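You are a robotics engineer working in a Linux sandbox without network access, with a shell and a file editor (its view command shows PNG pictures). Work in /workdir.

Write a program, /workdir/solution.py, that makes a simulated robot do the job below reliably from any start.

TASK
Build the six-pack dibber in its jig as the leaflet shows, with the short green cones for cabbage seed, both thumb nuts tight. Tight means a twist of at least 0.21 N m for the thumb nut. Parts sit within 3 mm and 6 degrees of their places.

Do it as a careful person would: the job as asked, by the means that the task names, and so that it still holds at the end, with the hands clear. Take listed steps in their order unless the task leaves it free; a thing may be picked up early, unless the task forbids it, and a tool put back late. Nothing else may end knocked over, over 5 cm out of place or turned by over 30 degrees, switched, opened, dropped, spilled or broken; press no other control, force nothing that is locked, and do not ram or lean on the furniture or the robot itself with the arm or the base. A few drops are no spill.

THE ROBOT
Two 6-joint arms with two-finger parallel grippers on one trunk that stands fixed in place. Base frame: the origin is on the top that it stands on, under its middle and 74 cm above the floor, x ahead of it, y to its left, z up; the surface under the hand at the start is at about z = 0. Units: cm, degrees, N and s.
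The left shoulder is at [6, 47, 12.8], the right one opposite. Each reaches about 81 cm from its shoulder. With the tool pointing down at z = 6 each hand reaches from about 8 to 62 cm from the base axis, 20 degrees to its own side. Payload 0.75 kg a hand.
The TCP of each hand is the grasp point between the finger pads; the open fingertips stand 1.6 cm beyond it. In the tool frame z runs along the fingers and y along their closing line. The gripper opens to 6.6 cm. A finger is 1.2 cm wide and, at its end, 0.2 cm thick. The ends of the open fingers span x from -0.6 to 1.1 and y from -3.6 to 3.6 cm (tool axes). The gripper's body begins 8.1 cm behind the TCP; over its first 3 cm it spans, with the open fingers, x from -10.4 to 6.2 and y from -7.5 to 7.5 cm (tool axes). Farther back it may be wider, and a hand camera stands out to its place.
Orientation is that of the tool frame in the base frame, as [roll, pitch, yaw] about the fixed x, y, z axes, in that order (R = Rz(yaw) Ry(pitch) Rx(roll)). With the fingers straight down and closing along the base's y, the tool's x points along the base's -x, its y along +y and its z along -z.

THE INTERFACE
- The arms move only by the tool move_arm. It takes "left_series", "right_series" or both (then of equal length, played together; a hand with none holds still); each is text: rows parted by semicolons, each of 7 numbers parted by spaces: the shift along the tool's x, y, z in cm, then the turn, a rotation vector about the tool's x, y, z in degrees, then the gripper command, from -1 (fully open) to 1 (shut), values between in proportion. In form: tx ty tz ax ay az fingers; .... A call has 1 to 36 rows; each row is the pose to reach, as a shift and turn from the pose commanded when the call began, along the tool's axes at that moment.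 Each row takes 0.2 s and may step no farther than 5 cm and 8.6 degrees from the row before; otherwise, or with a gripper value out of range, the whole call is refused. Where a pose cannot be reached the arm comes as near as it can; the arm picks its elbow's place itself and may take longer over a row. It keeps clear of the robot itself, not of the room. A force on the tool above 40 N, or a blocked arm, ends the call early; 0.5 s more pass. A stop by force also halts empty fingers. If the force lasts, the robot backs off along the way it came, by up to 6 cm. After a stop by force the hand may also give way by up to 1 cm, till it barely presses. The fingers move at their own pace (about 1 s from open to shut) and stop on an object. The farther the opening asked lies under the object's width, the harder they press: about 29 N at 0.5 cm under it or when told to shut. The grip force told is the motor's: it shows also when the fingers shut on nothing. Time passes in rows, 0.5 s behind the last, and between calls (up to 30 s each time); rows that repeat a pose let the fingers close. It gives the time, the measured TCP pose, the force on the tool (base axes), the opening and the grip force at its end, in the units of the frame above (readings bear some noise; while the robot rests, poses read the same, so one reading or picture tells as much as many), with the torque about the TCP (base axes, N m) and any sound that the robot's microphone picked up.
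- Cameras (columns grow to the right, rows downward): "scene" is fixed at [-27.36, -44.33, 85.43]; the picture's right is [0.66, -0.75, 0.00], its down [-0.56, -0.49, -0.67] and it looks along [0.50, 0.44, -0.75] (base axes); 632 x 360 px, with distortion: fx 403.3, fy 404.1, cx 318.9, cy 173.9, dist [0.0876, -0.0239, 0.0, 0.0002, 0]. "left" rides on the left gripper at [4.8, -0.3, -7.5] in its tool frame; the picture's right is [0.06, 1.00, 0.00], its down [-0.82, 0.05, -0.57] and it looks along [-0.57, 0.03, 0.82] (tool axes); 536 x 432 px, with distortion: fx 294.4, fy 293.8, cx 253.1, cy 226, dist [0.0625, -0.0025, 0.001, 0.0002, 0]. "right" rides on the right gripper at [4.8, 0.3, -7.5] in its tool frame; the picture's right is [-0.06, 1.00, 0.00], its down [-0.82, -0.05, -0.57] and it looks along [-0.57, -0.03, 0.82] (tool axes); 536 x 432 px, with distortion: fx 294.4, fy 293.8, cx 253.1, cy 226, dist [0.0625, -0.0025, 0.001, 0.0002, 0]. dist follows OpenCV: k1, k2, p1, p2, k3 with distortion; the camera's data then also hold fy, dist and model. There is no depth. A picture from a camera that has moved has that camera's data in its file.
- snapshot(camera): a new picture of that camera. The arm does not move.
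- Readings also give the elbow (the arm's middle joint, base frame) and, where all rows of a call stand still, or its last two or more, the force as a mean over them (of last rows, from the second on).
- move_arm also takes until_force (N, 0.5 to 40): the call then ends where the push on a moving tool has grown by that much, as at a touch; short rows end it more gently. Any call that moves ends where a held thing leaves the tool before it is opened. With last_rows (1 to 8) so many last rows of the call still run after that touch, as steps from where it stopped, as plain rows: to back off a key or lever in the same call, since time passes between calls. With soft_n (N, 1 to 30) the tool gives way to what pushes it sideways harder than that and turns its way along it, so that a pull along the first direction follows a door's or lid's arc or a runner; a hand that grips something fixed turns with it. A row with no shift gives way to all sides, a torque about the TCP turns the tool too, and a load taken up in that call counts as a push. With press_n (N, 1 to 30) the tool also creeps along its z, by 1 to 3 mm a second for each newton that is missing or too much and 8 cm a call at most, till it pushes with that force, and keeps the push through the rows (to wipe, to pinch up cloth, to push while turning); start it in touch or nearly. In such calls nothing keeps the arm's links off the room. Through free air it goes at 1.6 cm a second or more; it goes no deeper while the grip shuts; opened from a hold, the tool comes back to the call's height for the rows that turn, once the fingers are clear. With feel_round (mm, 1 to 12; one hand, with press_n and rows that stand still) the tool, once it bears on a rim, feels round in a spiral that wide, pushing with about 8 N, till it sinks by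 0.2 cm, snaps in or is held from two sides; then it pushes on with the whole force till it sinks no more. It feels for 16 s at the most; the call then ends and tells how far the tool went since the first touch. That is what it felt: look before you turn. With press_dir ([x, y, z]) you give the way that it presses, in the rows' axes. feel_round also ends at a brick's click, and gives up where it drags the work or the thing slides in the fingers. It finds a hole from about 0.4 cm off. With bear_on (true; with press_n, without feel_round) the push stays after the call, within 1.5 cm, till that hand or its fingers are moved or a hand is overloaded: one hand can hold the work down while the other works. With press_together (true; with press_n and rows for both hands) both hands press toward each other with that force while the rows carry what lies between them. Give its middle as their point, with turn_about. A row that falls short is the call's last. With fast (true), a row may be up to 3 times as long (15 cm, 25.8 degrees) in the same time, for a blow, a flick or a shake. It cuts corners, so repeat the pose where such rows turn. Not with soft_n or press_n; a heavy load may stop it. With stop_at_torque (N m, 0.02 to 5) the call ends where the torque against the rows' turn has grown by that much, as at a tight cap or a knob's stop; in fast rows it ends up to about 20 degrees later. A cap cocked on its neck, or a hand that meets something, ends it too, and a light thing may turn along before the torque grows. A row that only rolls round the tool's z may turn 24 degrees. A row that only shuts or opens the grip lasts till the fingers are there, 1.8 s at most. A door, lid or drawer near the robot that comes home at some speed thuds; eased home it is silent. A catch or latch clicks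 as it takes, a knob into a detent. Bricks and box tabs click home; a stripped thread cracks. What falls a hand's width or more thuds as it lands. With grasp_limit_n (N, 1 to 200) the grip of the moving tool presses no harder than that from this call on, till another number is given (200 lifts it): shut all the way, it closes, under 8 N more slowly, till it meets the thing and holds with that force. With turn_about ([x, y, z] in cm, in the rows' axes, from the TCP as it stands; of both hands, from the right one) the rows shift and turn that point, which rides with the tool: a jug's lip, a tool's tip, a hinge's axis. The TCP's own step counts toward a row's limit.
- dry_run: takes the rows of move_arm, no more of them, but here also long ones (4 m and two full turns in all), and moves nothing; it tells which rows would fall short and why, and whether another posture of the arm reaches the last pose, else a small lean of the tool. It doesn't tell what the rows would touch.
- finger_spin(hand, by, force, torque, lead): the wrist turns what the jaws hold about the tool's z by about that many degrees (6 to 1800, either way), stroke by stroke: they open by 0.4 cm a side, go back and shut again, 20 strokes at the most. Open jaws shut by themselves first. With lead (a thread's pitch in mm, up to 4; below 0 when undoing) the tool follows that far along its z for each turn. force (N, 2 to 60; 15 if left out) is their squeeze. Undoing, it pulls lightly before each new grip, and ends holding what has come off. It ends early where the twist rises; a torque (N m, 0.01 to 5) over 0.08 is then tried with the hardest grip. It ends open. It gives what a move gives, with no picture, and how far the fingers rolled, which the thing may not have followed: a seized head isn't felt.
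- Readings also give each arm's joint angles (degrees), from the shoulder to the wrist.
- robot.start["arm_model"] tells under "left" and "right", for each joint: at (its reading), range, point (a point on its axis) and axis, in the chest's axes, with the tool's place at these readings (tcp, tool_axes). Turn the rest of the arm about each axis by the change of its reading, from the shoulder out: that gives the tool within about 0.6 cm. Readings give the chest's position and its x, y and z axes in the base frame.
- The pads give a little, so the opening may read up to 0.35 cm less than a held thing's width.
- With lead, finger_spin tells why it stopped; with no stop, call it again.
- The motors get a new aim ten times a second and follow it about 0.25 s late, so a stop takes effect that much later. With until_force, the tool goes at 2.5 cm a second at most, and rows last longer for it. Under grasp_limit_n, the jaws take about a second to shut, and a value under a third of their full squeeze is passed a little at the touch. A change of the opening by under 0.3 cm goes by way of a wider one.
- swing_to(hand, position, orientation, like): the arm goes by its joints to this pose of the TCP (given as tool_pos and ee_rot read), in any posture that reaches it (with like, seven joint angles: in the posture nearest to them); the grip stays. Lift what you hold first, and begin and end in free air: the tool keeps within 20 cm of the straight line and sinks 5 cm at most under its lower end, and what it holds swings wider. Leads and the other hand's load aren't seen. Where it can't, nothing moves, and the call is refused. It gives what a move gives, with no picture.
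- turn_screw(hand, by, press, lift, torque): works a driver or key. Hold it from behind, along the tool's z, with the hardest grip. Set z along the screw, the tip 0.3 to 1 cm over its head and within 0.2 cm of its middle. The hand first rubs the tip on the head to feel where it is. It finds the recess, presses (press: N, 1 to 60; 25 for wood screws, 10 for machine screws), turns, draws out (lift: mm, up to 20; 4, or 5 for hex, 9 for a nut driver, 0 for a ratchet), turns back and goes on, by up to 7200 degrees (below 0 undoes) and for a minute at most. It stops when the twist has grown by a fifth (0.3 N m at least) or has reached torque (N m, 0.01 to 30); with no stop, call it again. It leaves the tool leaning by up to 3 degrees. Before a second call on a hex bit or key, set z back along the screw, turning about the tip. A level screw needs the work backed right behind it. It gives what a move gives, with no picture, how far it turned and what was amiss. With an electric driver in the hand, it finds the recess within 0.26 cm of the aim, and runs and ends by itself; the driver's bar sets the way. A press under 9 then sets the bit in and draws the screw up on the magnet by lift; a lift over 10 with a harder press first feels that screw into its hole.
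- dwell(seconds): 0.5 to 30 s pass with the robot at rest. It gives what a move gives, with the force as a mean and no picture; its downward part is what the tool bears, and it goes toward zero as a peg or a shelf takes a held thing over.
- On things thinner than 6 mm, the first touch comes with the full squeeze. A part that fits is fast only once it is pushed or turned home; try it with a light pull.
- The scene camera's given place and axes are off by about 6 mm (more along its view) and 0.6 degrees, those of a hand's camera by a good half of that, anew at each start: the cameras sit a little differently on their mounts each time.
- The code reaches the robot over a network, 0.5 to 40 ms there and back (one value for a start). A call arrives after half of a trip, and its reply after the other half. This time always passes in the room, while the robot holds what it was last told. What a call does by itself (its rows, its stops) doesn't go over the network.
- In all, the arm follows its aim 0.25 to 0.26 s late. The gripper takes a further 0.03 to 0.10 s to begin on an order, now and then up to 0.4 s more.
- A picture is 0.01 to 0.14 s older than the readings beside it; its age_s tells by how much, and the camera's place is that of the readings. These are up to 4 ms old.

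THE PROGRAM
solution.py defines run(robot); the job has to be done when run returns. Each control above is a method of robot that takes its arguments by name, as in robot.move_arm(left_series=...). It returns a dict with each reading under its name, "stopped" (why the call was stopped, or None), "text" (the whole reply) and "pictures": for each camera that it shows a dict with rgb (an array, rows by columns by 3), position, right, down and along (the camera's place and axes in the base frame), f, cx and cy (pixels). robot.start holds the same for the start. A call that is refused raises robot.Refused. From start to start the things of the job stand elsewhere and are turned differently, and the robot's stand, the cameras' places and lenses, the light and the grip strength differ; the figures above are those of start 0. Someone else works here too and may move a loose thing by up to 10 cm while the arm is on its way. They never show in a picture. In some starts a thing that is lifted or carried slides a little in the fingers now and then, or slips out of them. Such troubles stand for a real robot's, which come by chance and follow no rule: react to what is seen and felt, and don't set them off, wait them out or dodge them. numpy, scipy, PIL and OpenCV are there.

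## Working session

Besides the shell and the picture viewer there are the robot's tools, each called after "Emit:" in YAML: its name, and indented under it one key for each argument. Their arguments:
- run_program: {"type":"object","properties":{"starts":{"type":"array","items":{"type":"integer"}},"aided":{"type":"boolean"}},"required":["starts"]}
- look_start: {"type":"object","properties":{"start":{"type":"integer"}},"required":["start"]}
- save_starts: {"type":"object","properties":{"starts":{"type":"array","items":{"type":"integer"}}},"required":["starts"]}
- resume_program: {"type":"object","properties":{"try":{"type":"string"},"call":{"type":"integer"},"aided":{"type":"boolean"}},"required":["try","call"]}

Start 0 reads:
t: 0.0
left_tool_pos: [32.63, 13.5, 25.74]
left_ee_rot: [179.3, -0.6, 179.8]
left_wrist_force: [0.1, 0.9, -0.5]
left_wrist_torque: [0.01, 0.02, -0.03]
left_width: 6.6
left_gripper_force: 0.0
left_joint angles: [51.5, 15.2, 0.0, 64.2, 0.1, 101.6, 51.2]
left_elbow: [14.5, 36.31, 40.2]
right_tool_pos: [33.03, -12.26, 25.75]
right_ee_rot: [-179.4, -0.6, -179.7]
right_wrist_force: [-0.1, -0.5, -0.6]
right_wrist_torque: [-0.01, -0.02, 0.01]
right_width: 6.6
right_gripper_force: 0.1
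right_joint angles: [52.1, 18.1, 0.0, 59.9, 0.2, 102.9, 51.7]
right_elbow: [15.19, -35.19, 39.49]
chest position: [-0.0, 0.01, 12.81]
chest axes: [[1.0, -0.0002, 0.0], [0.0002, 1.0, 0.0], [0.0, 0.0, 1.0]]
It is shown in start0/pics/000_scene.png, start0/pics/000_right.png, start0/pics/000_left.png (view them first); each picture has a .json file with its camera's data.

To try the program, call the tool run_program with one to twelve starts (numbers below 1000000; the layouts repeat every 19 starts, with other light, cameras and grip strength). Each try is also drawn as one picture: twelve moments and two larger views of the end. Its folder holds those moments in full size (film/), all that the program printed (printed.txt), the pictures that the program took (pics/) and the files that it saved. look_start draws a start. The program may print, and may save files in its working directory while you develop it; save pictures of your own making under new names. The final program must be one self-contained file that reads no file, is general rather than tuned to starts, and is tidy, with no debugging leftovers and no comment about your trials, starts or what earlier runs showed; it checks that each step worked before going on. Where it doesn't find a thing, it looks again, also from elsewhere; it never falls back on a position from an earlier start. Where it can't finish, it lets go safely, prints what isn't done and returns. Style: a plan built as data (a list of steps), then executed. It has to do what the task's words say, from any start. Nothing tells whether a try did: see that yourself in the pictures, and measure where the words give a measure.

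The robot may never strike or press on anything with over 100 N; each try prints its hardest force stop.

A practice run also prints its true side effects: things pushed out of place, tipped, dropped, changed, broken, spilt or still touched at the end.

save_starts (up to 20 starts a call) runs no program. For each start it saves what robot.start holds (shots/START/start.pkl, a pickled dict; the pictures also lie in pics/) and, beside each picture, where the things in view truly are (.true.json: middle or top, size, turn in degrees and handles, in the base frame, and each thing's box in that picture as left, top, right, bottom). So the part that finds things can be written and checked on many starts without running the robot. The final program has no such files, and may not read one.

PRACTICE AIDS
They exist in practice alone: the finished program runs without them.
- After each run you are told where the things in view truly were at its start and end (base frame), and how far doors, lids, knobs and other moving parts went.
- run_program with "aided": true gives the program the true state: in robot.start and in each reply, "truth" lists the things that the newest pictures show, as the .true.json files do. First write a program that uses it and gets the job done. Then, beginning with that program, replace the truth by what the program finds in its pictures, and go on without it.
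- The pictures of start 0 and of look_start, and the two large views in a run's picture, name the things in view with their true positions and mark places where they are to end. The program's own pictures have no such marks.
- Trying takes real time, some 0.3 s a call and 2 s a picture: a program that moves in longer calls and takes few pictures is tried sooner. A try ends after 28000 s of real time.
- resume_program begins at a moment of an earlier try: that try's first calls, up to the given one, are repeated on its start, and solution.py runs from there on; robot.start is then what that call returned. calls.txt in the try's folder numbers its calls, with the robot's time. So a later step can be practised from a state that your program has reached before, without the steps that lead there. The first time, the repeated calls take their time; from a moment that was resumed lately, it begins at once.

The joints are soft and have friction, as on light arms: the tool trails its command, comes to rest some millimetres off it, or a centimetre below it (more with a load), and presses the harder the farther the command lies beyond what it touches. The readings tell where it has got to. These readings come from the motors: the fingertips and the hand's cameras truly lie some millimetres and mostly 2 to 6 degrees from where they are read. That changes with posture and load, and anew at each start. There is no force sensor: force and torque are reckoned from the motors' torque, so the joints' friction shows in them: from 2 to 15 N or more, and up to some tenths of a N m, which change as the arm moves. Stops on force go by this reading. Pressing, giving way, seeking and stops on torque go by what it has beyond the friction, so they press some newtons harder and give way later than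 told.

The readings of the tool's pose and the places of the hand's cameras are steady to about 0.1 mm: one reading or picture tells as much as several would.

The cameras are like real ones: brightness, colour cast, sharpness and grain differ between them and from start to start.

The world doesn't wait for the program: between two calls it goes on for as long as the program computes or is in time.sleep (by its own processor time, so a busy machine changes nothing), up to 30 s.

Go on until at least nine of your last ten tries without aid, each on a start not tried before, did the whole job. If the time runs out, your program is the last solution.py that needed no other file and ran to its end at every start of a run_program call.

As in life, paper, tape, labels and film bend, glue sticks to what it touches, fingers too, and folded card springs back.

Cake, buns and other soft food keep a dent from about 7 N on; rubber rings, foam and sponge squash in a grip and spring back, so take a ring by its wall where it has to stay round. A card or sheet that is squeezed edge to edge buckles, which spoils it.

```bash
cd /workdir && ls -laR . | head -50 && cat start0/pics/*.json
```

```text
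.:
total 16
drwxr-xr-x  4 agent agent 4096 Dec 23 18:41 .
drwxr-xr-x 22 root  root  4096 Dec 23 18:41 ..
drwxr-xr-x  2 agent agent 4096 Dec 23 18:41 pics
drwxr-xr-x  3 agent agent 4096 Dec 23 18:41 start0

./pics:
total 8
drwxr-xr-x 2 agent agent 4096 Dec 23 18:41 .
drwxr-xr-x 4 agent agent 4096 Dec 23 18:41 ..

./start0:
total 12
drwxr-xr-x 3 agent agent 4096 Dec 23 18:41 .
drwxr-xr-x 4 agent agent 4096 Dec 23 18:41 ..
drwxr-xr-x 2 agent agent 4096 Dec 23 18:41 pics

./start0/pics:
total 1060
drwxr-xr-x 2 agent agent   4096 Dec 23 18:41 .
drwxr-xr-x 3 agent agent   4096 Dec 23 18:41 ..
-rw-r--r-- 1 agent agent    271 Jan  1  1970 000_left.json
-rw-r--r-- 1 agent agent 283126 Jan  1  1970 000_left.png
-rw-r--r-- 1 agent agent    274 Jan  1  1970 000_right.json
-rw-r--r-- 1 agent agent 331269 Jan  1  1970 000_right.png
-rw-r--r-- 1 agent agent    272 Jan  1  1970 000_scene.json
-rw-r--r-- 1 agent agent 445791 Jan  1  1970 000_scene.png
{"position": [27.85, 13.14, 33.21], "right": [-0.0555, 0.9984, 0.0137], "down": [0.8237, 0.038, 0.5658], "along": [0.5644, 0.0426, -0.8244], "f": 294.4, "cx": 253.1, "cy": 226.0, "fy": 293.8, "dist": [0.0625, -0.0025, 0.001, 0.0002, 0], "model": "radial", "age_s": 0.039}{"position": [28.36, -11.95, 33.11], "right": [0.0545, 0.9985, -0.0098], "down": [0.8239, -0.0394, 0.5653], "along": [0.5641, -0.039, -0.8248], "f": 294.4, "cx": 253.1, "cy": 226.0, "fy": 293.8, "dist": [0.0625, -0.0025, 0.001, 0.0002, 0], "model": "radial", "age_s": 0.032}{"position": [-27.36, -44.33, 85.43], "right": [0.6588, -0.7523, 0.0], "down": [-0.5615, -0.4917, -0.6655], "along": [0.5007, 0.4385, -0.7464], "f": 403.3, "cx": 318.9, "cy": 173.9, "fy": 404.1, "dist": [0.0876, -0.0239, 0.0, 0.0002, 0], "model": "radial", "age_s": 0.097}
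```

View /workdir/start0/pics/000_scene.png

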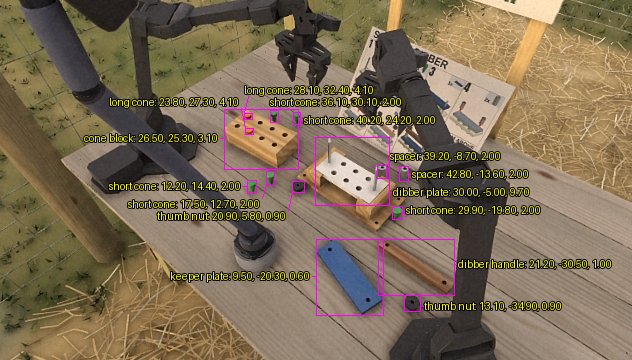

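View /workdir/start0/pics/000_right.png

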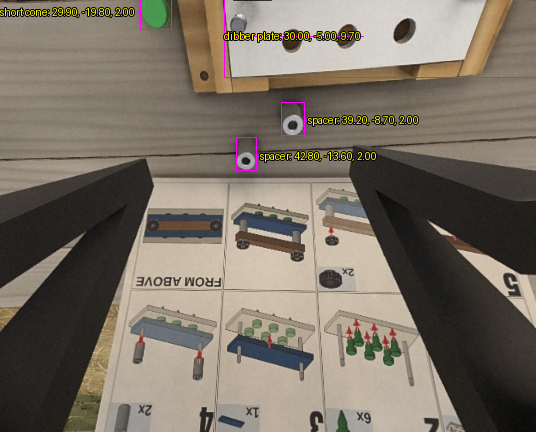

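View /workdir/start0/pics/000_left.png

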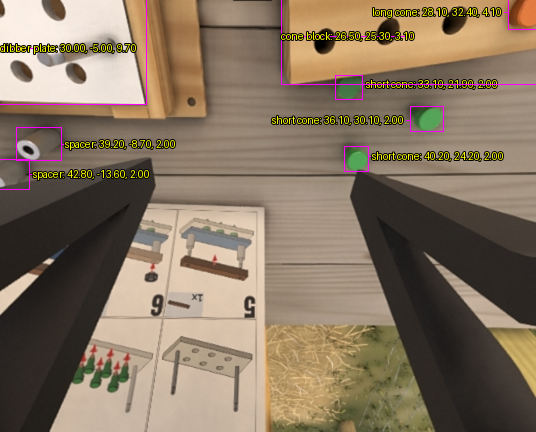

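Emit:
save_starts:
  starts: [0,1,2,3,4,5,6,7,8,9,10,11,12,13,14,15,16,17,18]

```text
shots/0: start.pkl, pics/000_scene.true.json, pics/000_right.true.json, pics/000_left.true.json
shots/1: start.pkl, pics/000_scene.true.json, pics/000_right.true.json, pics/000_left.true.json
shots/2: start.pkl, pics/000_scene.true.json, pics/000_right.true.json, pics/000_left.true.json
shots/3: start.pkl, pics/000_scene.true.json, pics/000_right.true.json, pics/000_left.true.json
shots/4: start.pkl, pics/000_scene.true.json, pics/000_right.true.json, pics/000_left.true.json
shots/5: start.pkl, pics/000_scene.true.json, pics/000_right.true.json, pics/000_left.true.json
shots/6: start.pkl, pics/000_scene.true.json, pics/000_right.true.json, pics/000_left.true.json
shots/7: start.pkl, pics/000_scene.true.json, pics/000_right.true.json, pics/000_left.true.json
shots/8: start.pkl, pics/000_scene.true.json, pics/000_right.true.json, pics/000_left.true.json
shots/9: start.pkl, pics/000_scene.true.json, pics/000_right.true.json, pics/000_left.true.json
shots/10: start.pkl, pics/000_scene.true.json, pics/000_right.true.json, pics/000_left.true.json
shots/11: start.pkl, pics/000_scene.true.json, pics/000_right.true.json, pics/000_left.true.json
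shots/12: start.pkl, pics/000_scene.true.json, pics/000_right.true.json, pics/000_left.true.json
shots/13: start.pkl, pics/000_scene.true.json, pics/000_right.true.json, pics/000_left.true.json
shots/14: start.pkl, pics/000_scene.true.json, pics/000_right.true.json, pics/000_left.true.json
shots/15: start.pkl, pics/000_scene.true.json, pics/000_right.true.json, pics/000_left.true.json
shots/16: start.pkl, pics/000_scene.true.json, pics/000_right.true.json, pics/000_left.true.json
shots/17: start.pkl, pics/000_scene.true.json, pics/000_right.true.json, pics/000_left.true.json
shots/18: start.pkl, pics/000_scene.true.json, pics/000_right.true.json, pics/000_left.true.json
```

```bash
cd /workdir && nproc && free -g && python3 -c "import cv2, numpy, scipy, sys; print(cv2.__version__, numpy.__version__, scipy.__version__, sys.version)"; pip list 2>/dev/null | head -80
```

```text
2
               total        used        free      shared  buff/cache   available
Mem:               3           0           3           0           0           3
Swap:              0           0           0
4.12.0 2.3.5 1.16.1 3.13.15 (main, Aug  5 2026, 12:25:43) [GCC 15.3.0]
```

```bash
cd /workdir && ls -R shots/0 && cat shots/0/pics/000_scene.true.json && echo && cat shots/0/pics/000_left.true.json && python3 -c "
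import pickle
s=pickle.load(open('shots/0/start.pkl','rb'))
for k,v in s.items():
    if k=='pictures':
        for c,p in v.items(): print(c,{a:(b if a!='rgb' else b.shape) for a,b in p.items()})
    else: print(k,':',v)
"
```

```text
shots/0:
pics
start.pkl

shots/0/pics:
000_left.json
000_left.png
000_left.true.json
000_right.json
000_right.png
000_right.true.json
000_scene.json
000_scene.png
000_scene.true.json
{"time_s": 0.0, "things": [{"name": "short cone", "centre": [36.1, 30.1, 2.0], "size": [2.1, 2.1, 4.0], "yaw": -71.0, "tilt": 0, "foot_top_z": [0.0, 4.0], "box": [270, 110, 278, 122]}, {"name": "short cone", "centre": [40.2, 24.2, 2.0], "size": [2.1, 2.1, 4.0], "yaw": -161.0, "tilt": 0, "foot_top_z": [0.0, 4.0], "box": [293, 112, 300, 124]}, {"name": "short cone", "centre": [33.1, 21.9, 2.0], "size": [2.1, 2.1, 4.0], "yaw": 97.0, "tilt": 0, "foot_top_z": [0.0, 4.0]}, {"name": "short cone", "centre": [17.5, 12.7, 2.0], "size": [2.1, 2.1, 4.0], "yaw": 64.0, "tilt": 0, "foot_top_z": [0.0, 4.0], "box": [266, 171, 274, 185]}, {"name": "short cone", "centre": [12.2, 14.4, 2.0], "size": [2.1, 2.1, 4.0], "yaw": -66.0, "tilt": 0, "foot_top_z": [0.0, 4.0], "box": [247, 180, 256, 193]}, {"name": "short cone", "centre": [29.9, -19.8, 2.0], "size": [2.1, 2.1, 4.0], "yaw": 128.0, "tilt": 0, "foot_top_z": [0.0, 4.0], "box": [392, 206, 402, 219]}, {"name": "keeper plate", "centre": [9.5, -20.3, 0.6], "size": [18.0, 5.6, 1.2], "yaw": -106.0, "tilt": 0, "foot_top_z": [0.0, 1.2], "box": [316, 239, 383, 315]}, {"name": "dibber handle", "centre": [21.2, -30.5, 1.0], "size": [18.0, 2.4, 2.0], "yaw": -89.0, "tilt": 0, "foot_top_z": [0.0, 2.0], "box": [378, 239, 454, 295]}, {"name": "spacer", "centre": [42.8, -13.6, 2.0], "size": [2.0, 2.0, 4.0], "yaw": -144.0, "tilt": 0, "foot_top_z":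 [0.0, 4.0], "box": [399, 166, 408, 181]}, {"name": "spacer", "centre": [39.2, -8.7, 2.0], "size": [2.0, 2.0, 4.0], "yaw": -163.0, "tilt": 0, "foot_top_z": [0.0, 4.0], "box": [377, 165, 386, 178]}, {"name": "thumb nut", "centre": [20.9, 5.8, 0.9], "size": [3.2, 3.2, 1.8], "yaw": -173.0, "tilt": 0, "foot_top_z": [0.0, 1.8], "box": [292, 181, 304, 192]}, {"name": "thumb nut", "centre": [13.1, -34.9, 0.9], "size": [3.2, 3.2, 1.8], "yaw": 139.0, "tilt": 0, "foot_top_z": [0.0, 1.8], "box": [404, 295, 420, 311]}, {"name": "dibber plate", "centre": [30.0, -5.0, 9.7], "size": [18.0, 8.5, 10.3], "yaw": -90.0, "tilt": 0, "foot_top_z": [4.5, 14.8], "box": [315, 137, 389, 205]}, {"name": "long cone", "centre": [23.8, 27.3, 4.1], "size": [2.1, 2.1, 6.2], "yaw": -84.0, "tilt": 0, "foot_top_z": [1.0, 7.2], "box": [245, 128, 253, 134]}, {"name": "cone block", "centre": [26.5, 25.3, 3.1], "size": [19.0, 10.0, 6.2], "yaw": -84.0, "tilt": 0, "foot_top_z": [0.0, 6.2], "box": [224, 109, 298, 169]}, {"name": "long cone", "centre": [28.1, 32.4, 4.1], "size": [2.1, 2.1, 6.2], "yaw": -84.0, "tilt": 0, "foot_top_z": [1.0, 7.2], "box": [244, 113, 252, 119]}]}
{"time_s": 0.0, "things": [{"name": "short cone", "centre": [36.1, 30.1, 2.0], "size": [2.1, 2.1, 4.0], "yaw": -71.0, "tilt": 0, "foot_top_z": [0.0, 4.0], "box": [410, 106, 443, 131]}, {"name": "short cone", "centre": [40.2, 24.2, 2.0], "size": [2.1, 2.1, 4.0], "yaw": -161.0, "tilt": 0, "foot_top_z": [0.0, 4.0], "box": [344, 146, 368, 171]}, {"name": "short cone", "centre": [33.1, 21.9, 2.0], "size": [2.1, 2.1, 4.0], "yaw": 97.0, "tilt": 0, "foot_top_z": [0.0, 4.0], "box": [335, 75, 362, 99]}, {"name": "short cone", "centre": [17.5, 12.7, 2.0], "size": [2.1, 2.1, 4.0], "yaw": 64.0, "tilt": 0, "foot_top_z": [0.0, 4.0]}, {"name": "short cone",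 "centre": [12.2, 14.4, 2.0], "size": [2.1, 2.1, 4.0], "yaw": -66.0, "tilt": 0, "foot_top_z": [0.0, 4.0]}, {"name": "short cone", "centre": [29.9, -19.8, 2.0], "size": [2.1, 2.1, 4.0], "yaw": 128.0, "tilt": 0, "foot_top_z": [0.0, 4.0]}, {"name": "keeper plate", "centre": [9.5, -20.3, 0.6], "size": [18.0, 5.6, 1.2], "yaw": -106.0, "tilt": 0, "foot_top_z": [0.0, 1.2]}, {"name": "dibber handle", "centre": [21.2, -30.5, 1.0], "size": [18.0, 2.4, 2.0], "yaw": -89.0, "tilt": 0, "foot_top_z": [0.0, 2.0]}, {"name": "spacer", "centre": [42.8, -13.6, 2.0], "size": [2.0, 2.0, 4.0], "yaw": -144.0, "tilt": 0, "foot_top_z": [0.0, 4.0], "box": [-18, 159, 29, 189]}, {"name": "spacer", "centre": [39.2, -8.7, 2.0], "size": [2.0, 2.0, 4.0], "yaw": -163.0, "tilt": 0, "foot_top_z": [0.0, 4.0], "box": [16, 127, 61, 160]}, {"name": "thumb nut", "centre": [20.9, 5.8, 0.9], "size": [3.2, 3.2, 1.8], "yaw": -173.0, "tilt": 0, "foot_top_z": [0.0, 1.8]}, {"name": "thumb nut", "centre": [13.1, -34.9, 0.9], "size": [3.2, 3.2, 1.8], "yaw": 139.0, "tilt": 0, "foot_top_z": [0.0, 1.8]}, {"name": "dibber plate", "centre": [30.0, -5.0, 9.7], "size": [18.0, 8.5, 10.3], "yaw": -90.0, "tilt": 0, "foot_top_z": [4.5, 14.8], "box": [-40, -10, 146, 104]}, {"name": "long cone", "centre": [23.8, 27.3, 4.1], "size": [2.1, 2.1, 6.2], "yaw": -84.0, "tilt": 0, "foot_top_z": [1.0, 7.2]}, {"name": "cone block", "centre": [26.5, 25.3, 3.1], "size": [19.0, 10.0, 6.2], "yaw": -84.0, "tilt": 0, "foot_top_z": [0.0, 6.2], "box": [281, -10, 546, 84]}, {"name": "long cone", "centre": [28.1, 32.4, 4.1], "size": [2.1, 2.1, 6.2], "yaw": -84.0, "tilt": 0, "foot_top_z": [1.0, 7.2], "box": [508, -10, 546, 29]}]}stopped : None
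text : t: 0.0
left_tool_pos: [32.63, 13.5, 25.74]
left_ee_rot: [179.3, -0.6, 179.8]
left_wrist_force: [0.1, 0.9, -0.5]
left_wrist_torque: [0.01, 0.02, -0.03]
left_width: 6.6
left_gripper_force: 0.0
left_joint angles: [51.5, 15.2, 0.0, 64.2, 0.1, 101.6, 51.2]
left_elbow: [14.5, 36.31, 40.2]
right_tool_pos: [33.03, -12.26, 25.75]
right_ee_rot: [-179.4, -0.6, -179.7]
right_wrist_force: [-0.1, -0.5, -0.6]
right_wrist_torque: [-0.01, -0.02, 0.01]
right_width: 6.6
right_gripper_force: 0.1
right_joint angles: [52.1, 18.1, 0.0, 59.9, 0.2, 102.9, 51.7]
right_elbow: [15.19, -35.19, 39.49]
chest position: [-0.0, 0.01, 12.81]
chest axes: [[1.0, -0.0002, 0.0], [0.0002, 1.0, 0.0], [0.0, 0.0, 1.0]]
t : 0.0
left_tool_pos : [32.63, 13.5, 25.74]
left_ee_rot : [179.3, -0.6, 179.8]
left_wrist_force : [0.1, 0.9, -0.5]
left_wrist_torque : [0.01, 0.02, -0.03]
left_width : 6.6
left_gripper_force : 0.0
left_joint angles : [51.5, 15.2, 0.0, 64.2, 0.1, 101.6, 51.2]
left_elbow : [14.5, 36.31, 40.2]
right_tool_pos : [33.03, -12.26, 25.75]
right_ee_rot : [-179.4, -0.6, -179.7]
right_wrist_force : [-0.1, -0.5, -0.6]
right_wrist_torque : [-0.01, -0.02, 0.01]
right_width : 6.6
right_gripper_force : 0.1
right_joint angles : [52.1, 18.1, 0.0, 59.9, 0.2, 102.9, 51.7]
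right_elbow : [15.19, -35.19, 39.49]
chest position : [-0.0, 0.01, 12.81]
chest axes : [[1.0, -0.0002, 0.0], [0.0002, 1.0, 0.0], [0.0, 0.0, 1.0]]
scene {'position': array([-27.36, -44.33,  85.43]), 'right': array([ 0.6588, -0.7523,  0.    ]), 'down': array([-0.5615, -0.4917, -0.6655]), 'along': array([ 0.5007,  0.4385, -0.7464]), 'f': 403.3, 'cx': 318.9, 'cy': 173.9, 'fy': 404.1, 'dist': array([ 0.0876, -0.0239,  0.    ,  0.0002,  0.    ]), 'model': 'radial', 'age_s': 0.097, 'rgb': (360, 632, 3)}
right {'position': array([ 28.36, -11.95,  33.11]), 'right': array([ 0.0545,  0.9985, -0.0098]), 'down': array([ 0.8239, -0.0394,  0.5653]), 'along': array([ 0.5641, -0.039 , -0.8248]), 'f': 294.4, 'cx': 253.1, 'cy': 226.0, 'fy': 293.8, 'dist': array([ 0.0625, -0.0025,  0.001 ,  0.0002,  0.    ]), 'model': 'radial', 'age_s': 0.032, 'rgb': (432, 536, 3)}
left {'position': array([27.85, 13.14, 33.21]), 'right': array([-0.0555,  0.9984,  0.0137]), 'down': array([0.8237, 0.038 , 0.5658]), 'along': array([ 0.5644,  0.0426, -0.8244]), 'f': 294.4, 'cx': 253.1, 'cy': 226.0, 'fy': 293.8, 'dist': array([ 0.0625, -0.0025,  0.001 ,  0.0002,  0.    ]), 'model': 'radial', 'age_s': 0.039, 'rgb': (432, 536, 3)}
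arm_model : {'left': {'at': [51.51, 15.22, 0.0, 64.17, 0.09, 101.55, 51.25], 'range': [[-175.0, 175.0], [-104.0, 70.0], [0.0, 0.0], [2.0, 178.0], [-175.0, 175.0], [-105.0, 126.0], [-175.0, 175.0]], 'point': [[6.0, 47.0, -4.8], [6.0, 47.0, 0.0], [6.0, 47.0, 0.0], [14.48, 36.34, 27.39], [26.71, 20.95, 31.07], [32.83, 13.26, 32.92], [32.71, 13.38, 22.44]], 'axis': [[0.0, 0.0, -1.0], [0.7828, 0.6223, 0.0], [0.0, 0.0, 0.0], [0.7828, 0.6223, 0.0], [-0.6117, 0.7694, -0.1842], [0.7829, 0.6221, -0.0016], [0.0114, -0.0118, 0.9999]], 'slides': [False, False, False, False, False, False, False], 'tcp': [32.61, 13.49, 12.94], 'tool_axes': [[-0.9999, 0.0041, 0.0107], [0.0043, 0.9999, 0.0118], [-0.0106, 0.0118, -0.9999]]}, 'right': {'at': [52.06, 18.12, 0.0, 59.86, 0.18, 102.91, 51.75], 'range': [[-175.0, 175.0], [-104.0, 70.0], [0.0, 0.0], [2.0, 178.0], [-175.0, 175.0], [-105.0, 126.0], [-175.0, 175.0]], 'point': [[6.0, -47.0, -4.8], [6.0, -47.0, 0.0], [6.0, -47.0, 0.0], [15.22, -35.18, 26.66], [27.24, -19.75, 30.83], [33.26, -12.03, 32.91], [33.13, -12.14, 22.43]], 'axis': [[0.0, 0.0, 1.0], [-0.7887, 0.6148, 0.0], [0.0, 0.0, 0.0], [-0.7887, 0.6148, 0.0], [0.6013, 0.7714, 0.2082], [-0.7891, 0.6143, 0.003], [-0.012, -0.0105, -0.9999]], 'slides': [False, False, False, False, False, False, False], 'tcp': [33.03, -12.24, 12.94], 'tool_axes': [[-0.9999, -0.0053, 0.0112], [-0.0055, 0.9999, -0.0104], [-0.0112, -0.0105, -0.9999]]}}
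```

```bash
cd /workdir && mkdir -p v && cat > tools_m.py <<'EOF'
import cv2, numpy as np, sys
def montage(paths, out, cols=3, scale=1.0):
    ims=[cv2.imread(p) if isinstance(p,str) else p for p in paths]
    ims=[cv2.resize(i,None,fx=scale,fy=scale,interpolation=cv2.INTER_CUBIC) if scale!=1 else i for i in ims]
    h=max(i.shape[0] for i in ims); w=max(i.shape[1] for i in ims)
    rows=(len(ims)+cols-1)//cols
    M=np.zeros((rows*h,cols*w,3),np.uint8)
    for k,i in enumerate(ims):
        M[(k//cols)*h:(k//cols)*h+i.shape[0],(k%cols)*w:(k%cols)*w+i.shape[1]]=i
    cv2.imwrite(out,M)
EOF
python3 -c "
from tools_m import *
montage([f'shots/{i}/pics/000_scene.png' for i in range(0,9)],'v/m1.png',3)
montage([f'shots/{i}/pics/000_scene.png' for i in range(9,19)],'v/m2.png',3)
"
python3 - <<'EOF'
import json
for i in range(19):
    t=json.load(open(f'/workdir/shots/{i}/pics/000_scene.true.json'))['things']
    print(i,'; '.join(f"{x['name'].split()[0][:4]}{x['name'].split()[-1][:2]} {x['centre'][0]:.0f},{x['centre'][1]:.0f}"+(f" y{x['yaw']:.0f}" if x['size'][0]>10 else '')+(f" T{x['tilt']}" if x['tilt'] else '') for x in t))
EOF
```

```text
0 shorco 36,30; shorco 40,24; shorco 33,22; shorco 18,13; shorco 12,14; shorco 30,-20; keeppl 10,-20 y-106; dibbha 21,-30 y-89; spacsp 43,-14; spacsp 39,-9; thumnu 21,6; thumnu 13,-35; dibbpl 30,-5 y-90; longco 24,27; conebl 26,25 y-84; longco 28,32
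1 shorco 38,29; shorco 42,11; shorco 14,13; shorco 36,20 T39; shorco 22,11; shorco 33,-17 T76; keeppl 47,-30 y-82; dibbha 37,-33 y71; spacsp 12,-15; spacsp 18,-2; thumnu 39,22; thumnu 28,-43; longco 26,24; conebl 28,22 y-90; longco 30,29; dibbpl 30,-5 y-90
2 shorco 38,8; shorco 15,6; shorco 26,4 T51; shorco 34,29; shorco 42,-6; shorco 20,-7; keeppl 22,-41 y-97; dibbha 37,-48 y49; spacsp 11,-21; thumnu 19,2; thumnu 21,-25; dibbpl 30,-10 y-90; longco 26,19; conebl 28,17 y-90; longco 30,24; leafle 58,-10 y-86
3 shorco 3,22; shorco 25,16; shorco -1,16; shorco 6,33; shorco 25,-6; shorco 4,8; keeppl 36,-37 y-40; dibbha 13,-32 y-59; spacsp -7,-8; spacsp 2,-13; thumnu 25,-20; thumnu 25,4; leafle 40,-1 y-92; dibbpl 15,-5 y-90; longco 15,29; conebl 13,22 y-90
4 shorco 40,36; shorco 35,14; shorco 35,38; shorco 23,22; shorco 51,-9; shorco 51,3; keeppl 13,-17 y-95; dibbha 30,-40 y131; spacsp 62,-30; spacsp 34,-24; thumnu 51,-2; thumnu 27,-7; dibbpl 40,-5 y-90; longco 37,23; conebl 40,21 y-72; longco 40,28
5 shorco 26,3; shorco 41,37; shorco 36,36; shorco 45,22; shorco 25,-1; shorco 43,10; keeppl 12,-22 y-35; dibbha 48,-39 y-179; spacsp 26,-9; spacsp 50,-31; thumnu 23,2; thumnu 31,2; dibbpl 40,-5 y-90; longco 36,24; conebl 38,22 y-90; longco 40,29
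6 shorco 21,33; shorco 38,36; shorco 10,11; shorco 36,19; shorco 17,25; shorco 42,4; keeppl 13,-28 y111; dibbha 12,-13 y15; spacsp 40,17; spacsp 23,-27; thumnu 16,36; thumnu 10,7; dibbpl 30,5 y-90; leafle 57,4 y-92; conebl 28,32 y-90; longco 26,34
7 shorco 38,28; shorco 22,-7; shorco 21,26; shorco 18,8; shorco 39,18; keeppl 17,-29 y-59; dibbha 29,-33 y-98; spacsp 47,-27; spacsp 60,-30; thumnu 46,-7; thumnu 47,-21; dibbpl 30,-5 y-90; longco 26,24; conebl 28,22 y-90; longco 30,29; leafle 60,-3 y-90
8 shorco 14,29; shorco 32,12 T51; shorco 36,10; shorco 21,14; shorco 32,18; shorco 22,-12 T76; keeppl 18,-26 y-85; dibbha 35,-12 y96; spacsp 31,-35; spacsp 27,-18; thumnu 32,-27; thumnu 8,-20; dibbpl 25,0 y-90; leafle 53,2 y-82; longco 25,30; conebl 28,29 y-81
9 shorco 35,10; shorco 48,29; shorco 51,18; shorco 26,13; shorco 28,24; shorco 36,35; keeppl 22,-16 y128; dibbha 29,-41 y-163; spacsp 40,-32; thumnu 50,-20; thumnu 43,-23; longco 36,27; dibbpl 40,-5 y-90; conebl 38,24 y-88; longco 40,32; leafle 65,-12 y-92
10 shorco 22,28; shorco 28,33; shorco 35,8; shorco 46,15; shorco 19,16; shorco 25,18; keeppl 23,-34 y156; dibbha 44,-29 y-99; spacsp 46,-14; spacsp 20,-13; thumnu 13,-9; thumnu 27,-48; dibbpl 35,-10 y-90; longco 35,18; conebl 38,17 y-67; longco 38,24
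11 shorco 42,26; shorco 46,-3; shorco 24,-24 T76; shorco 43,19; shorco 20,19; shorco 24,15; keeppl 45,-35 y90; dibbha 31,-37 y-104; spacsp 14,-18; spacsp 43,-7; thumnu 45,9; thumnu 6,-29; longco 31,19; conebl 33,17 y-90; longco 35,24; dibbpl 35,-10 y-90
12 shorco 32,34; shorco 50,21; shorco 28,12; shorco 32,-4; shorco 30,21; shorco 47,12; keeppl 32,-30 y82; dibbha 40,-35 y-91; spacsp 53,-7; spacsp 14,-24; thumnu 49,19; thumnu 24,-11; dibbpl 40,-5 y-90; longco 35,25; conebl 37,23 y-92; longco 40,30
13 shorco 52,25; shorco 38,44; shorco 50,14; shorco 32,0; shorco 28,28; shorco 26,40; keeppl 30,-26 y-85; dibbha 56,-31 y-173; spacsp 18,-23; spacsp 50,-4; thumnu 15,-2; thumnu 50,10; dibbpl 40,5 y-90; longco 36,34; conebl 38,32 y-90; longco 40,39
14 shorco 30,12; shorco 31,28; shorco 14,14; shorco 17,34; shorco 17,6; keeppl 12,-31 y51; dibbha 28,-31 y79; spacsp 34,-23; spacsp 46,-28; thumnu 5,-11; thumnu 36,-16; dibbpl 25,-5 y-90; leafle 53,1 y-89; conebl 23,22 y-90; longco 21,24; longco 25,29
15 shorco 39,13; shorco 40,36; shorco 19,4; shorco 41,7; shorco 39,20; keeppl 47,-30 y122; dibbha 28,-21 y9; spacsp 22,5; spacsp 21,15; thumnu 39,27; thumnu 16,-31; dibbpl 30,5 y-90; longco 26,34; conebl 28,32 y-90; longco 30,39; leafle 58,14 y-100
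16 shorco 25,26; shorco 32,-3; shorco 48,4; shorco 33,2; shorco 46,36; shorco 51,12; keeppl 24,-24 y42; dibbha 38,-31 y105; spacsp 41,-16; spacsp 53,4; thumnu 51,-13; thumnu 19,1; dibbpl 40,5 y-90; longco 36,34; conebl 38,32 y-90; longco 40,39
17 shorco 30,34; shorco 31,-4; shorco 52,19; shorco 32,5; shorco 22,30; shorco 46,25; keeppl 17,-27 y-37; dibbha 20,-2 y45; spacsp 54,-21; spacsp 30,-26; thumnu 30,-18; thumnu 50,11; dibbpl 40,5 y-90; longco 36,34; conebl 38,32 y-90; longco 40,39
18 shorco 30,28; shorco 51,30; shorco 39,18 T76; shorco 46,30; shorco 38,47; shorco 27,35; keeppl 32,-32 y118; dibbha 46,-32 y112; spacsp 27,3; spacsp 16,-4; thumnu 26,9; thumnu 30,-12; dibbpl 40,5 y-90; longco 34,33; conebl 36,31 y-88; longco 39,38
```

View /workdir/v/m1.png

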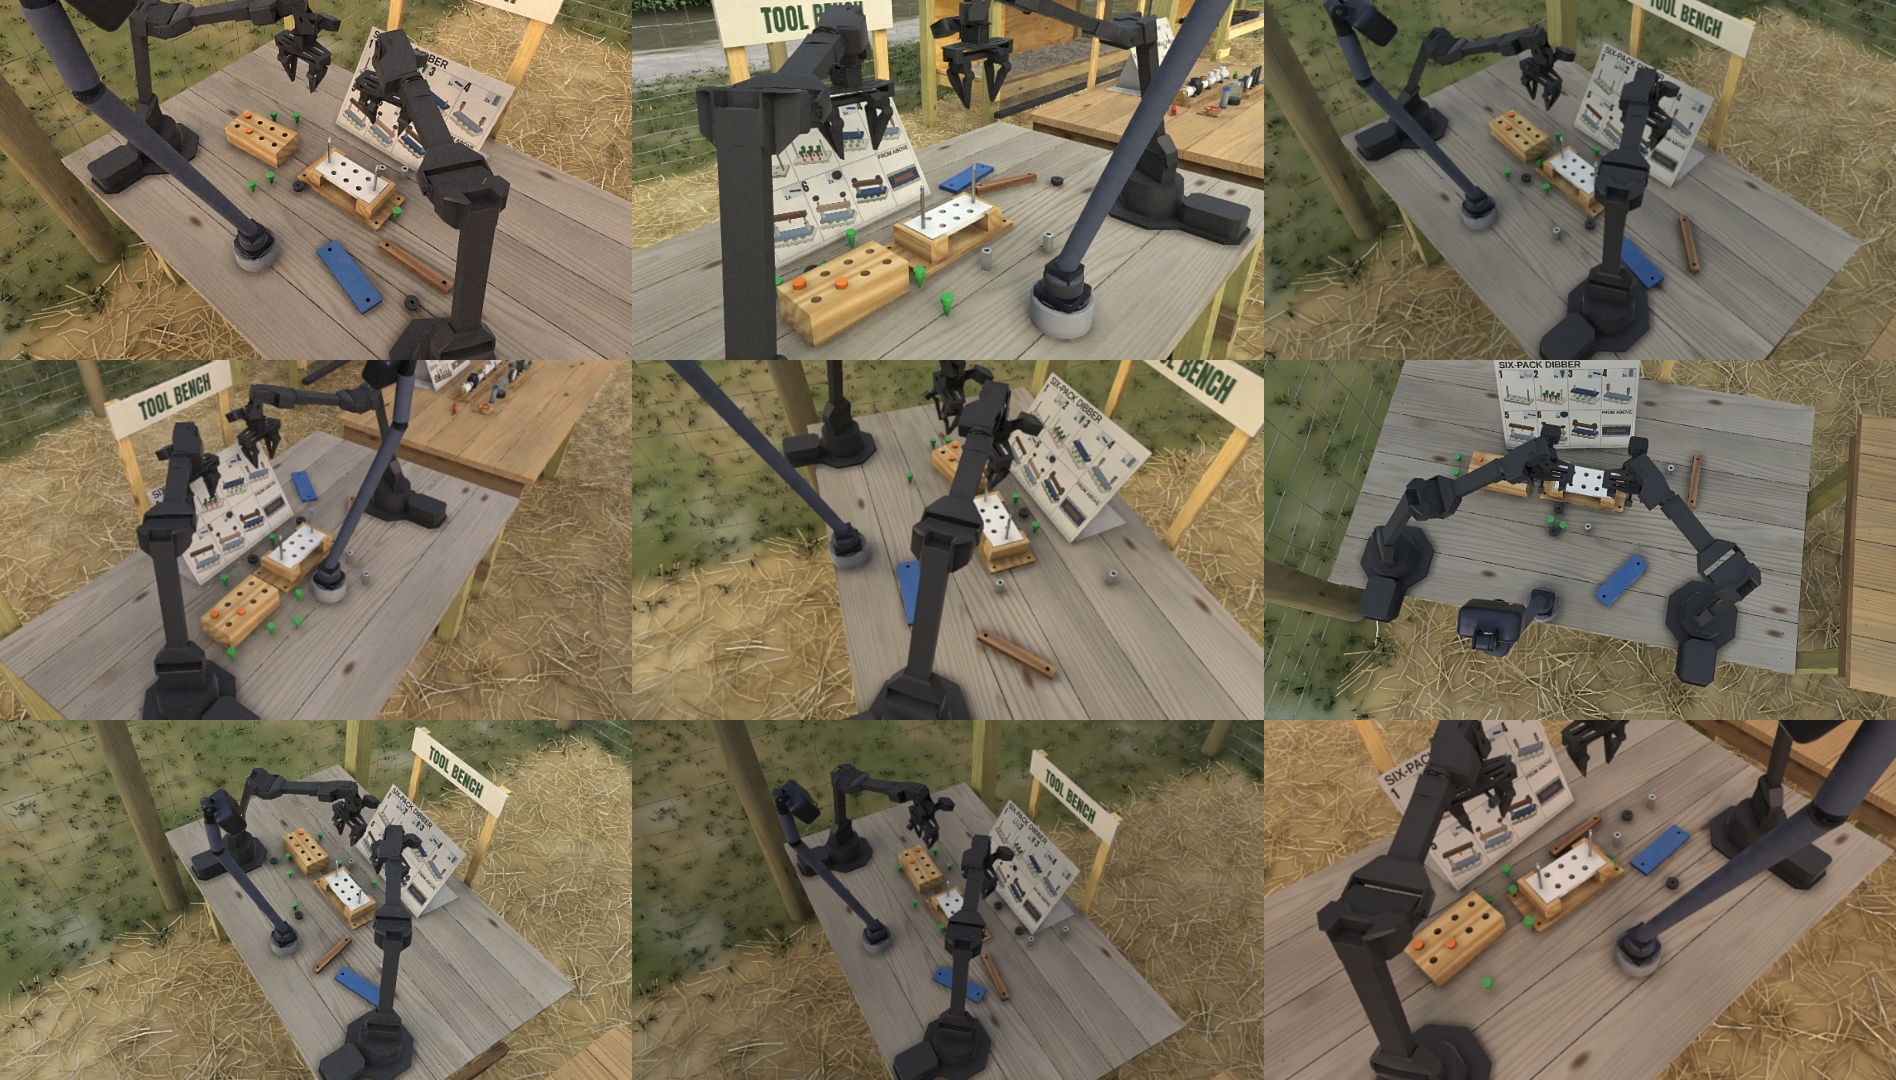

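View /workdir/v/m2.png

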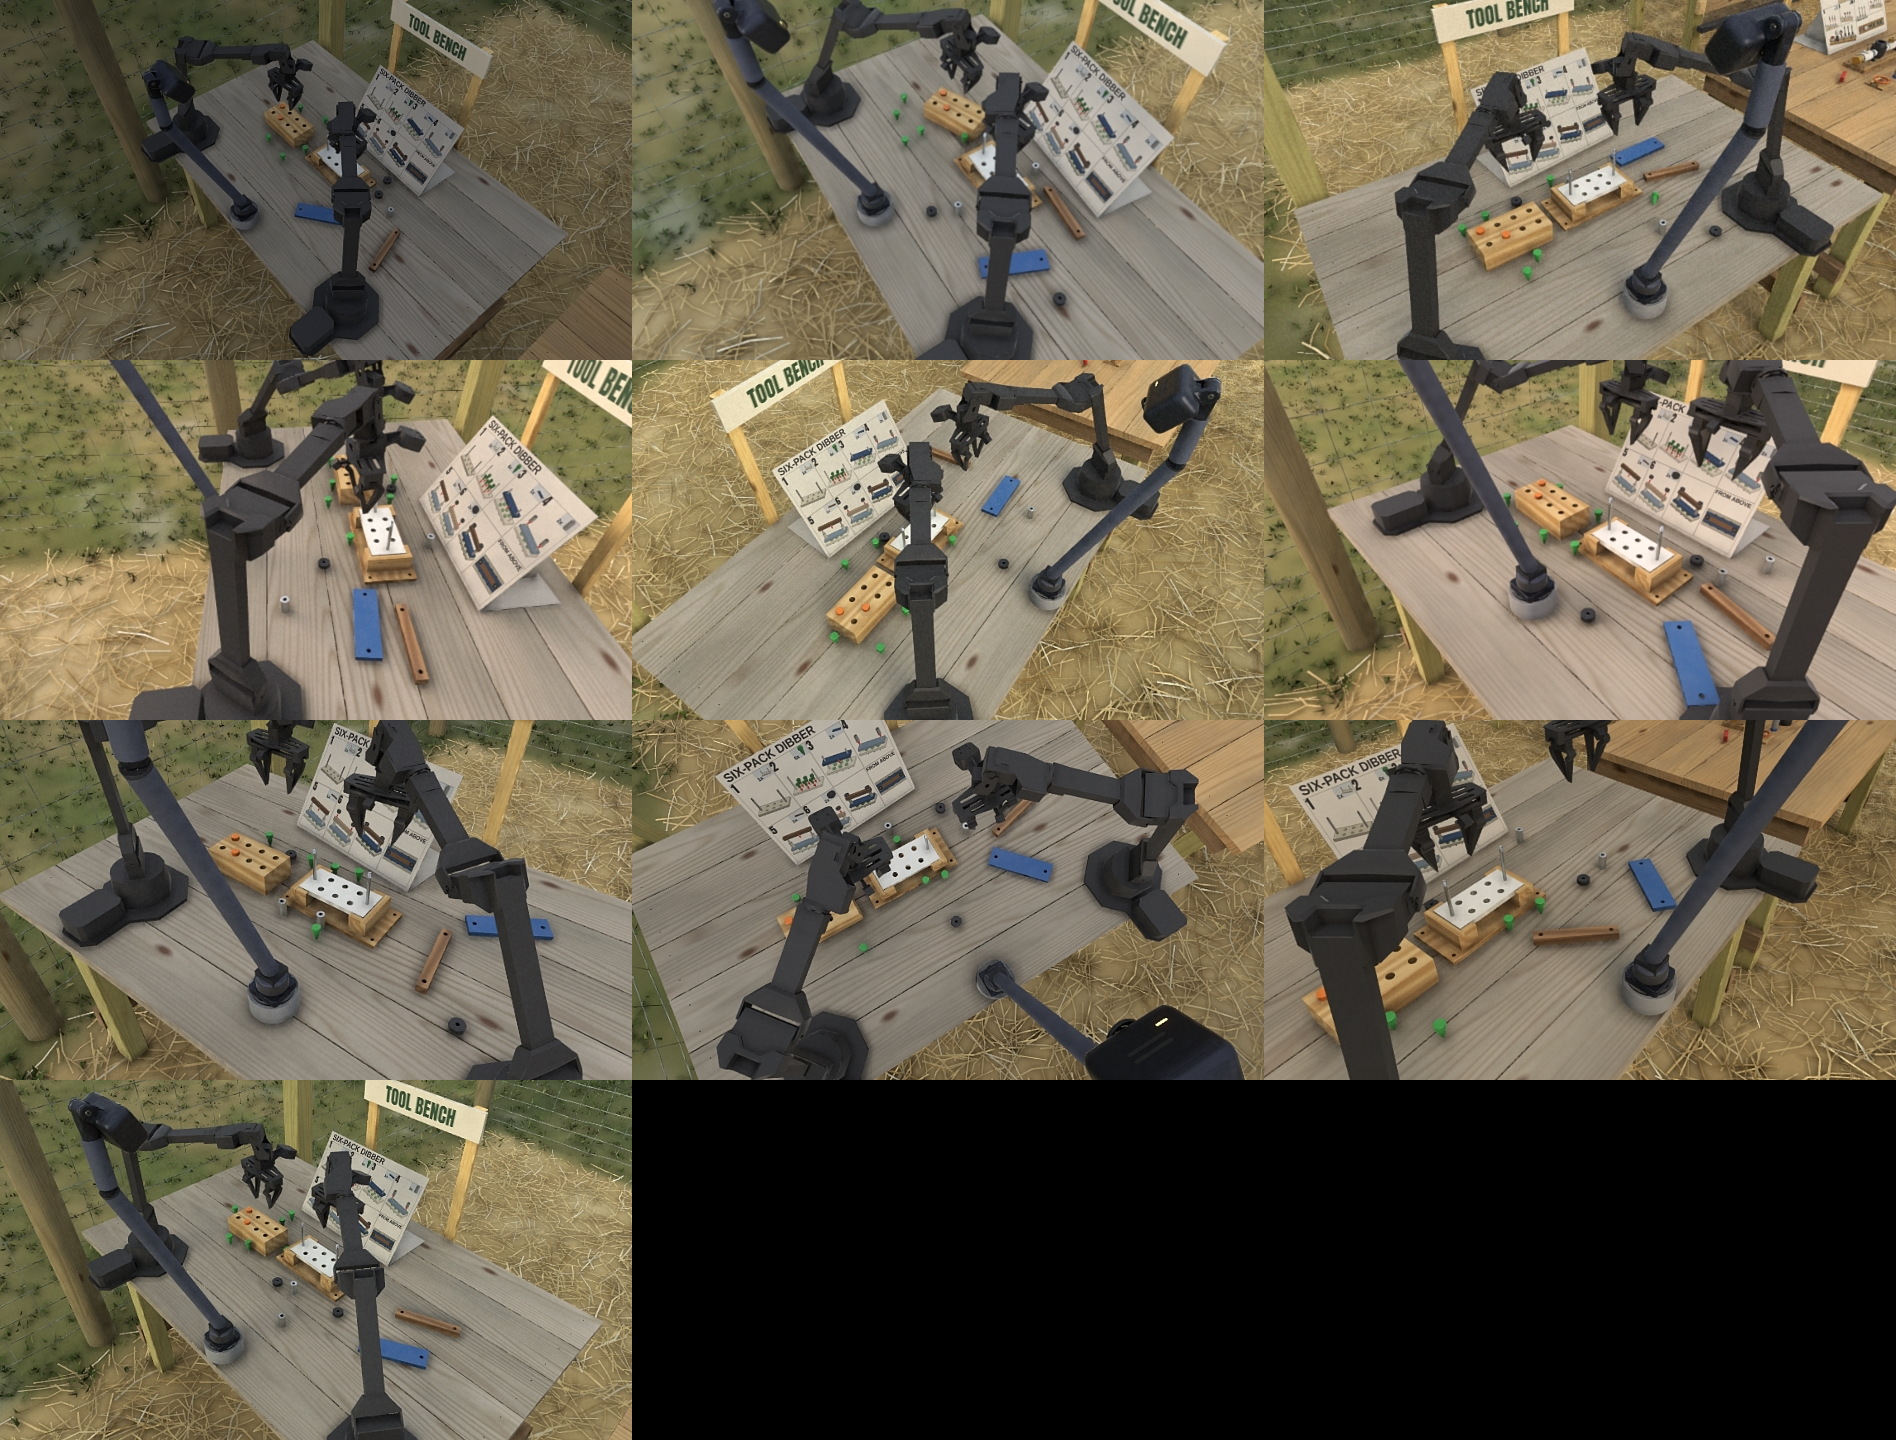

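```bash
cd /workdir && python3 -c "
from tools_m import *
montage([f'shots/{i}/pics/000_{c}.png' for i in (1,2,8,18) for c in ('right','left')],'v/m3.png',4,0.9)
"
python3 - <<'EOF'
import json,pickle
for i in range(19):
    s=pickle.load(open(f'/workdir/shots/{i}/start.pkl','rb'))
    print(i,s['left_tool_pos'],s['left_ee_rot'],s['right_tool_pos'],s['right_ee_rot'],s['chest position'],s['arm_model']['left']['point'][0],[ (c,p['rgb'].shape[:2],p['f']) for c,p in s['pictures'].items()])
for i in (1,2,8,18):
  for x in json.load(open(f'/workdir/shots/{i}/pics/000_scene.true.json'))['things']:
    if x['tilt'] or 'leaf' in x['name']: print(i,x)
EOF
```

```text
0 [32.63, 13.5, 25.74] [179.3, -0.6, 179.8] [33.03, -12.26, 25.75] [-179.4, -0.6, -179.7] [-0.0, 0.01, 12.81] [6.0, 47.0, -4.8] [('scene', (360, 632), 403.3), ('right', (432, 536), 294.4), ('left', (432, 536), 294.4)]
1 [32.51, 13.57, 25.71] [179.4, -0.6, 179.6] [27.0, -10.24, 30.22] [-179.3, -0.5, -179.7] [0.0, -0.01, 12.79] [6.0, 47.0, -4.8] [('scene', (360, 632), 487.3), ('right', (432, 536), 294.4), ('left', (432, 536), 294.4)]
2 [28.54, 3.83, 25.72] [179.2, -0.4, 179.7] [37.43, -27.63, 25.86] [-179.7, -0.7, -179.9] [0.0, 0.01, 12.79] [6.0, 47.0, -4.8] [('scene', (360, 632), 487.3), ('right', (432, 536), 294.4), ('left', (432, 536), 294.4)]
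3 [32.92, 12.67, 25.74] [179.3, -0.6, 179.8] [33.0, -12.5, 25.75] [-179.3, -0.5, -179.7] [0.0, 0.0, 12.82] [6.0, 47.0, -4.8] [('scene', (360, 632), 487.3), ('right', (432, 536), 294.4), ('left', (432, 536), 294.4)]
4 [32.22, 14.26, 25.72] [179.4, -0.6, 179.7] [34.33, -8.28, 25.66] [-179.2, -0.6, -179.8] [-0.01, -0.0, 12.8] [6.0, 47.0, -4.8] [('scene', (360, 632), 390.7), ('right', (432, 536), 294.4), ('left', (432, 536), 294.4)]
5 [28.64, 3.3, 25.65] [179.2, -0.4, 179.7] [29.77, -19.05, 25.87] [-179.5, -0.4, -179.7] [-0.0, -0.0, 12.79] [6.0, 47.0, -4.8] [('scene', (360, 632), 487.3), ('right', (432, 536), 294.4), ('left', (432, 536), 294.4)]
6 [33.34, 11.52, 25.75] [179.3, -0.5, 179.7] [33.8, -10.02, 25.69] [-179.3, -0.6, -179.7] [0.0, -0.0, 12.81] [6.0, 47.0, -4.8] [('scene', (360, 632), 487.3), ('right', (432, 536), 294.4), ('left', (432, 536), 294.4)]
7 [26.3, 12.04, 29.13] [179.3, -0.4, 179.8] [32.44, -13.81, 25.74] [-179.3, -0.6, -179.7] [0.01, -0.01, 12.81] [6.0, 47.0, -4.8] [('scene', (360, 632), 487.3), ('right', (432, 536), 294.4), ('left', (432, 536), 294.4)]
8 [32.83, 12.84, 25.73] [179.2, -0.5, 179.7] [31.84, -15.08, 25.72] [-179.3, -0.6, -179.7] [-0.0, 0.0, 12.81] [6.0, 47.0, -4.8] [('scene', (360, 632), 412.1), ('right', (432, 536), 294.4), ('left', (432, 536), 294.4)]
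9 [31.55, 15.83, 25.78] [179.4, -0.6, 179.7] [31.42, -15.98, 25.78] [-179.4, -0.7, -179.7] [-0.01, 0.0, 12.81] [6.0, 47.0, -4.8] [('scene', (360, 632), 487.3), ('right', (432, 536), 294.4), ('left', (432, 536), 294.4)]
10 [34.01, 9.3, 25.75] [179.3, -0.5, 179.7] [31.36, -16.08, 25.8] [-179.4, -0.6, -179.7] [-0.01, 0.01, 12.8] [6.0, 47.0, -4.8] [('scene', (360, 632), 487.3), ('right', (432, 536), 294.4), ('left', (432, 536), 294.4)]
11 [32.8, 12.98, 25.79] [179.4, -0.5, 179.7] [25.85, -12.79, 29.82] [-179.3, -0.4, -179.8] [-0.0, 0.01, 12.81] [6.0, 47.0, -4.8] [('scene', (360, 632), 487.3), ('right', (432, 536), 294.4), ('left', (432, 536), 294.4)]
12 [34.69, 6.33, 25.6] [179.1, -0.6, 179.6] [30.81, -17.06, 25.77] [-179.4, -0.7, -179.7] [-0.01, 0.01, 12.79] [6.0, 47.0, -4.8] [('scene', (360, 632), 393.6), ('right', (432, 536), 294.4), ('left', (432, 536), 294.4)]
13 [32.64, 13.36, 25.73] [179.3, -0.5, 179.7] [33.66, -10.56, 25.74] [-179.3, -0.5, -179.6] [0.01, -0.01, 12.79] [6.0, 47.0, -4.8] [('scene', (360, 632), 487.3), ('right', (432, 536), 294.4), ('left', (432, 536), 294.4)]
14 [34.31, 8.03, 25.66] [179.2, -0.6, 179.7] [29.54, -19.43, 30.31] [-179.5, -0.5, -179.7] [-0.0, -0.01, 12.81] [6.0, 47.0, -4.8] [('scene', (360, 632), 429.1), ('right', (432, 536), 294.4), ('left', (432, 536), 294.4)]
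15 [33.42, 25.12, 25.84] [179.4, -0.5, 179.8] [28.81, -2.86, 25.65] [-179.2, -0.4, -179.8] [-0.01, -0.0, 12.79] [6.0, 47.0, -4.8] [('scene', (360, 632), 483.8), ('right', (432, 536), 294.4), ('left', (432, 536), 294.4)]
16 [31.17, 16.68, 29.87] [179.3, -0.5, 179.8] [32.14, -14.57, 25.79] [-179.3, -0.6, -179.7] [-0.02, 0.01, 12.79] [6.0, 47.0, -4.8] [('scene', (360, 632), 372.8), ('right', (432, 536), 294.4), ('left', (432, 536), 294.4)]
17 [32.26, 14.35, 25.74] [179.3, -0.6, 179.7] [30.62, -17.63, 29.54] [-179.4, -0.5, -179.7] [0.01, 0.02, 12.8] [6.0, 47.0, -4.8] [('scene', (360, 632), 479.1), ('right', (432, 536), 294.4), ('left', (432, 536), 294.4)]
18 [30.21, 18.35, 25.81] [179.3, -0.5, 179.7] [34.91, -5.66, 25.64] [-179.2, -0.5, -179.8] [-0.01, -0.01, 12.78] [6.0, 47.0, -4.8] [('scene', (360, 632), 487.3), ('right', (432, 536), 294.4), ('left', (432, 536), 294.4)]
1 {'name': 'short cone', 'centre': [36.4, 20.2, 1.7], 'size': [2.1, 2.1, 4.0], 'yaw': 63.0, 'tilt': 39, 'foot_top_z': [-0.7, 4.0], 'box': [185, 260, 194, 267]}
1 {'name': 'short cone', 'centre': [33.3, -17.2, 2.0], 'size': [2.1, 2.1, 4.0], 'yaw': 102.0, 'tilt': 76, 'foot_top_z': [0.5, 3.5]}
2 {'name': 'short cone', 'centre': [25.8, 4.4, 1.4], 'size': [2.1, 2.1, 4.0], 'yaw': 33.0, 'tilt': 51, 'foot_top_z': [-1.0, 3.8], 'box': [272, 159, 280, 166]}
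2 {'name': 'leaflet', 'centre': [57.6, -9.7, 13.3], 'size': [42.0, 19.3, 26.5], 'yaw': -86.0, 'tilt': 0, 'foot_top_z': [0.0, 26.5], 'box': [310, 42, 451, 188]}
8 {'name': 'short cone', 'centre': [32.5, 11.7, 1.4], 'size': [2.1, 2.1, 4.0], 'yaw': 80.0, 'tilt': 51, 'foot_top_z': [-0.9, 3.6], 'box': [243, 164, 253, 173]}
8 {'name': 'short cone', 'centre': [22.0, -12.1, 2.0], 'size': [2.1, 2.1, 4.0], 'yaw': 73.0, 'tilt': 76, 'foot_top_z': [0.5, 3.5], 'box': [342, 134, 351, 150]}
8 {'name': 'leaflet', 'centre': [53.0, 2.5, 13.3], 'size': [42.0, 19.3, 26.5], 'yaw': -82.0, 'tilt': 0, 'foot_top_z': [0.0, 26.5], 'box': [110, -17, 310, 171]}
18 {'name': 'short cone', 'centre': [38.6, 18.1, 2.0], 'size': [2.1, 2.1, 4.0], 'yaw': -75.0, 'tilt': 76, 'foot_top_z': [0.5, 3.5]}
```

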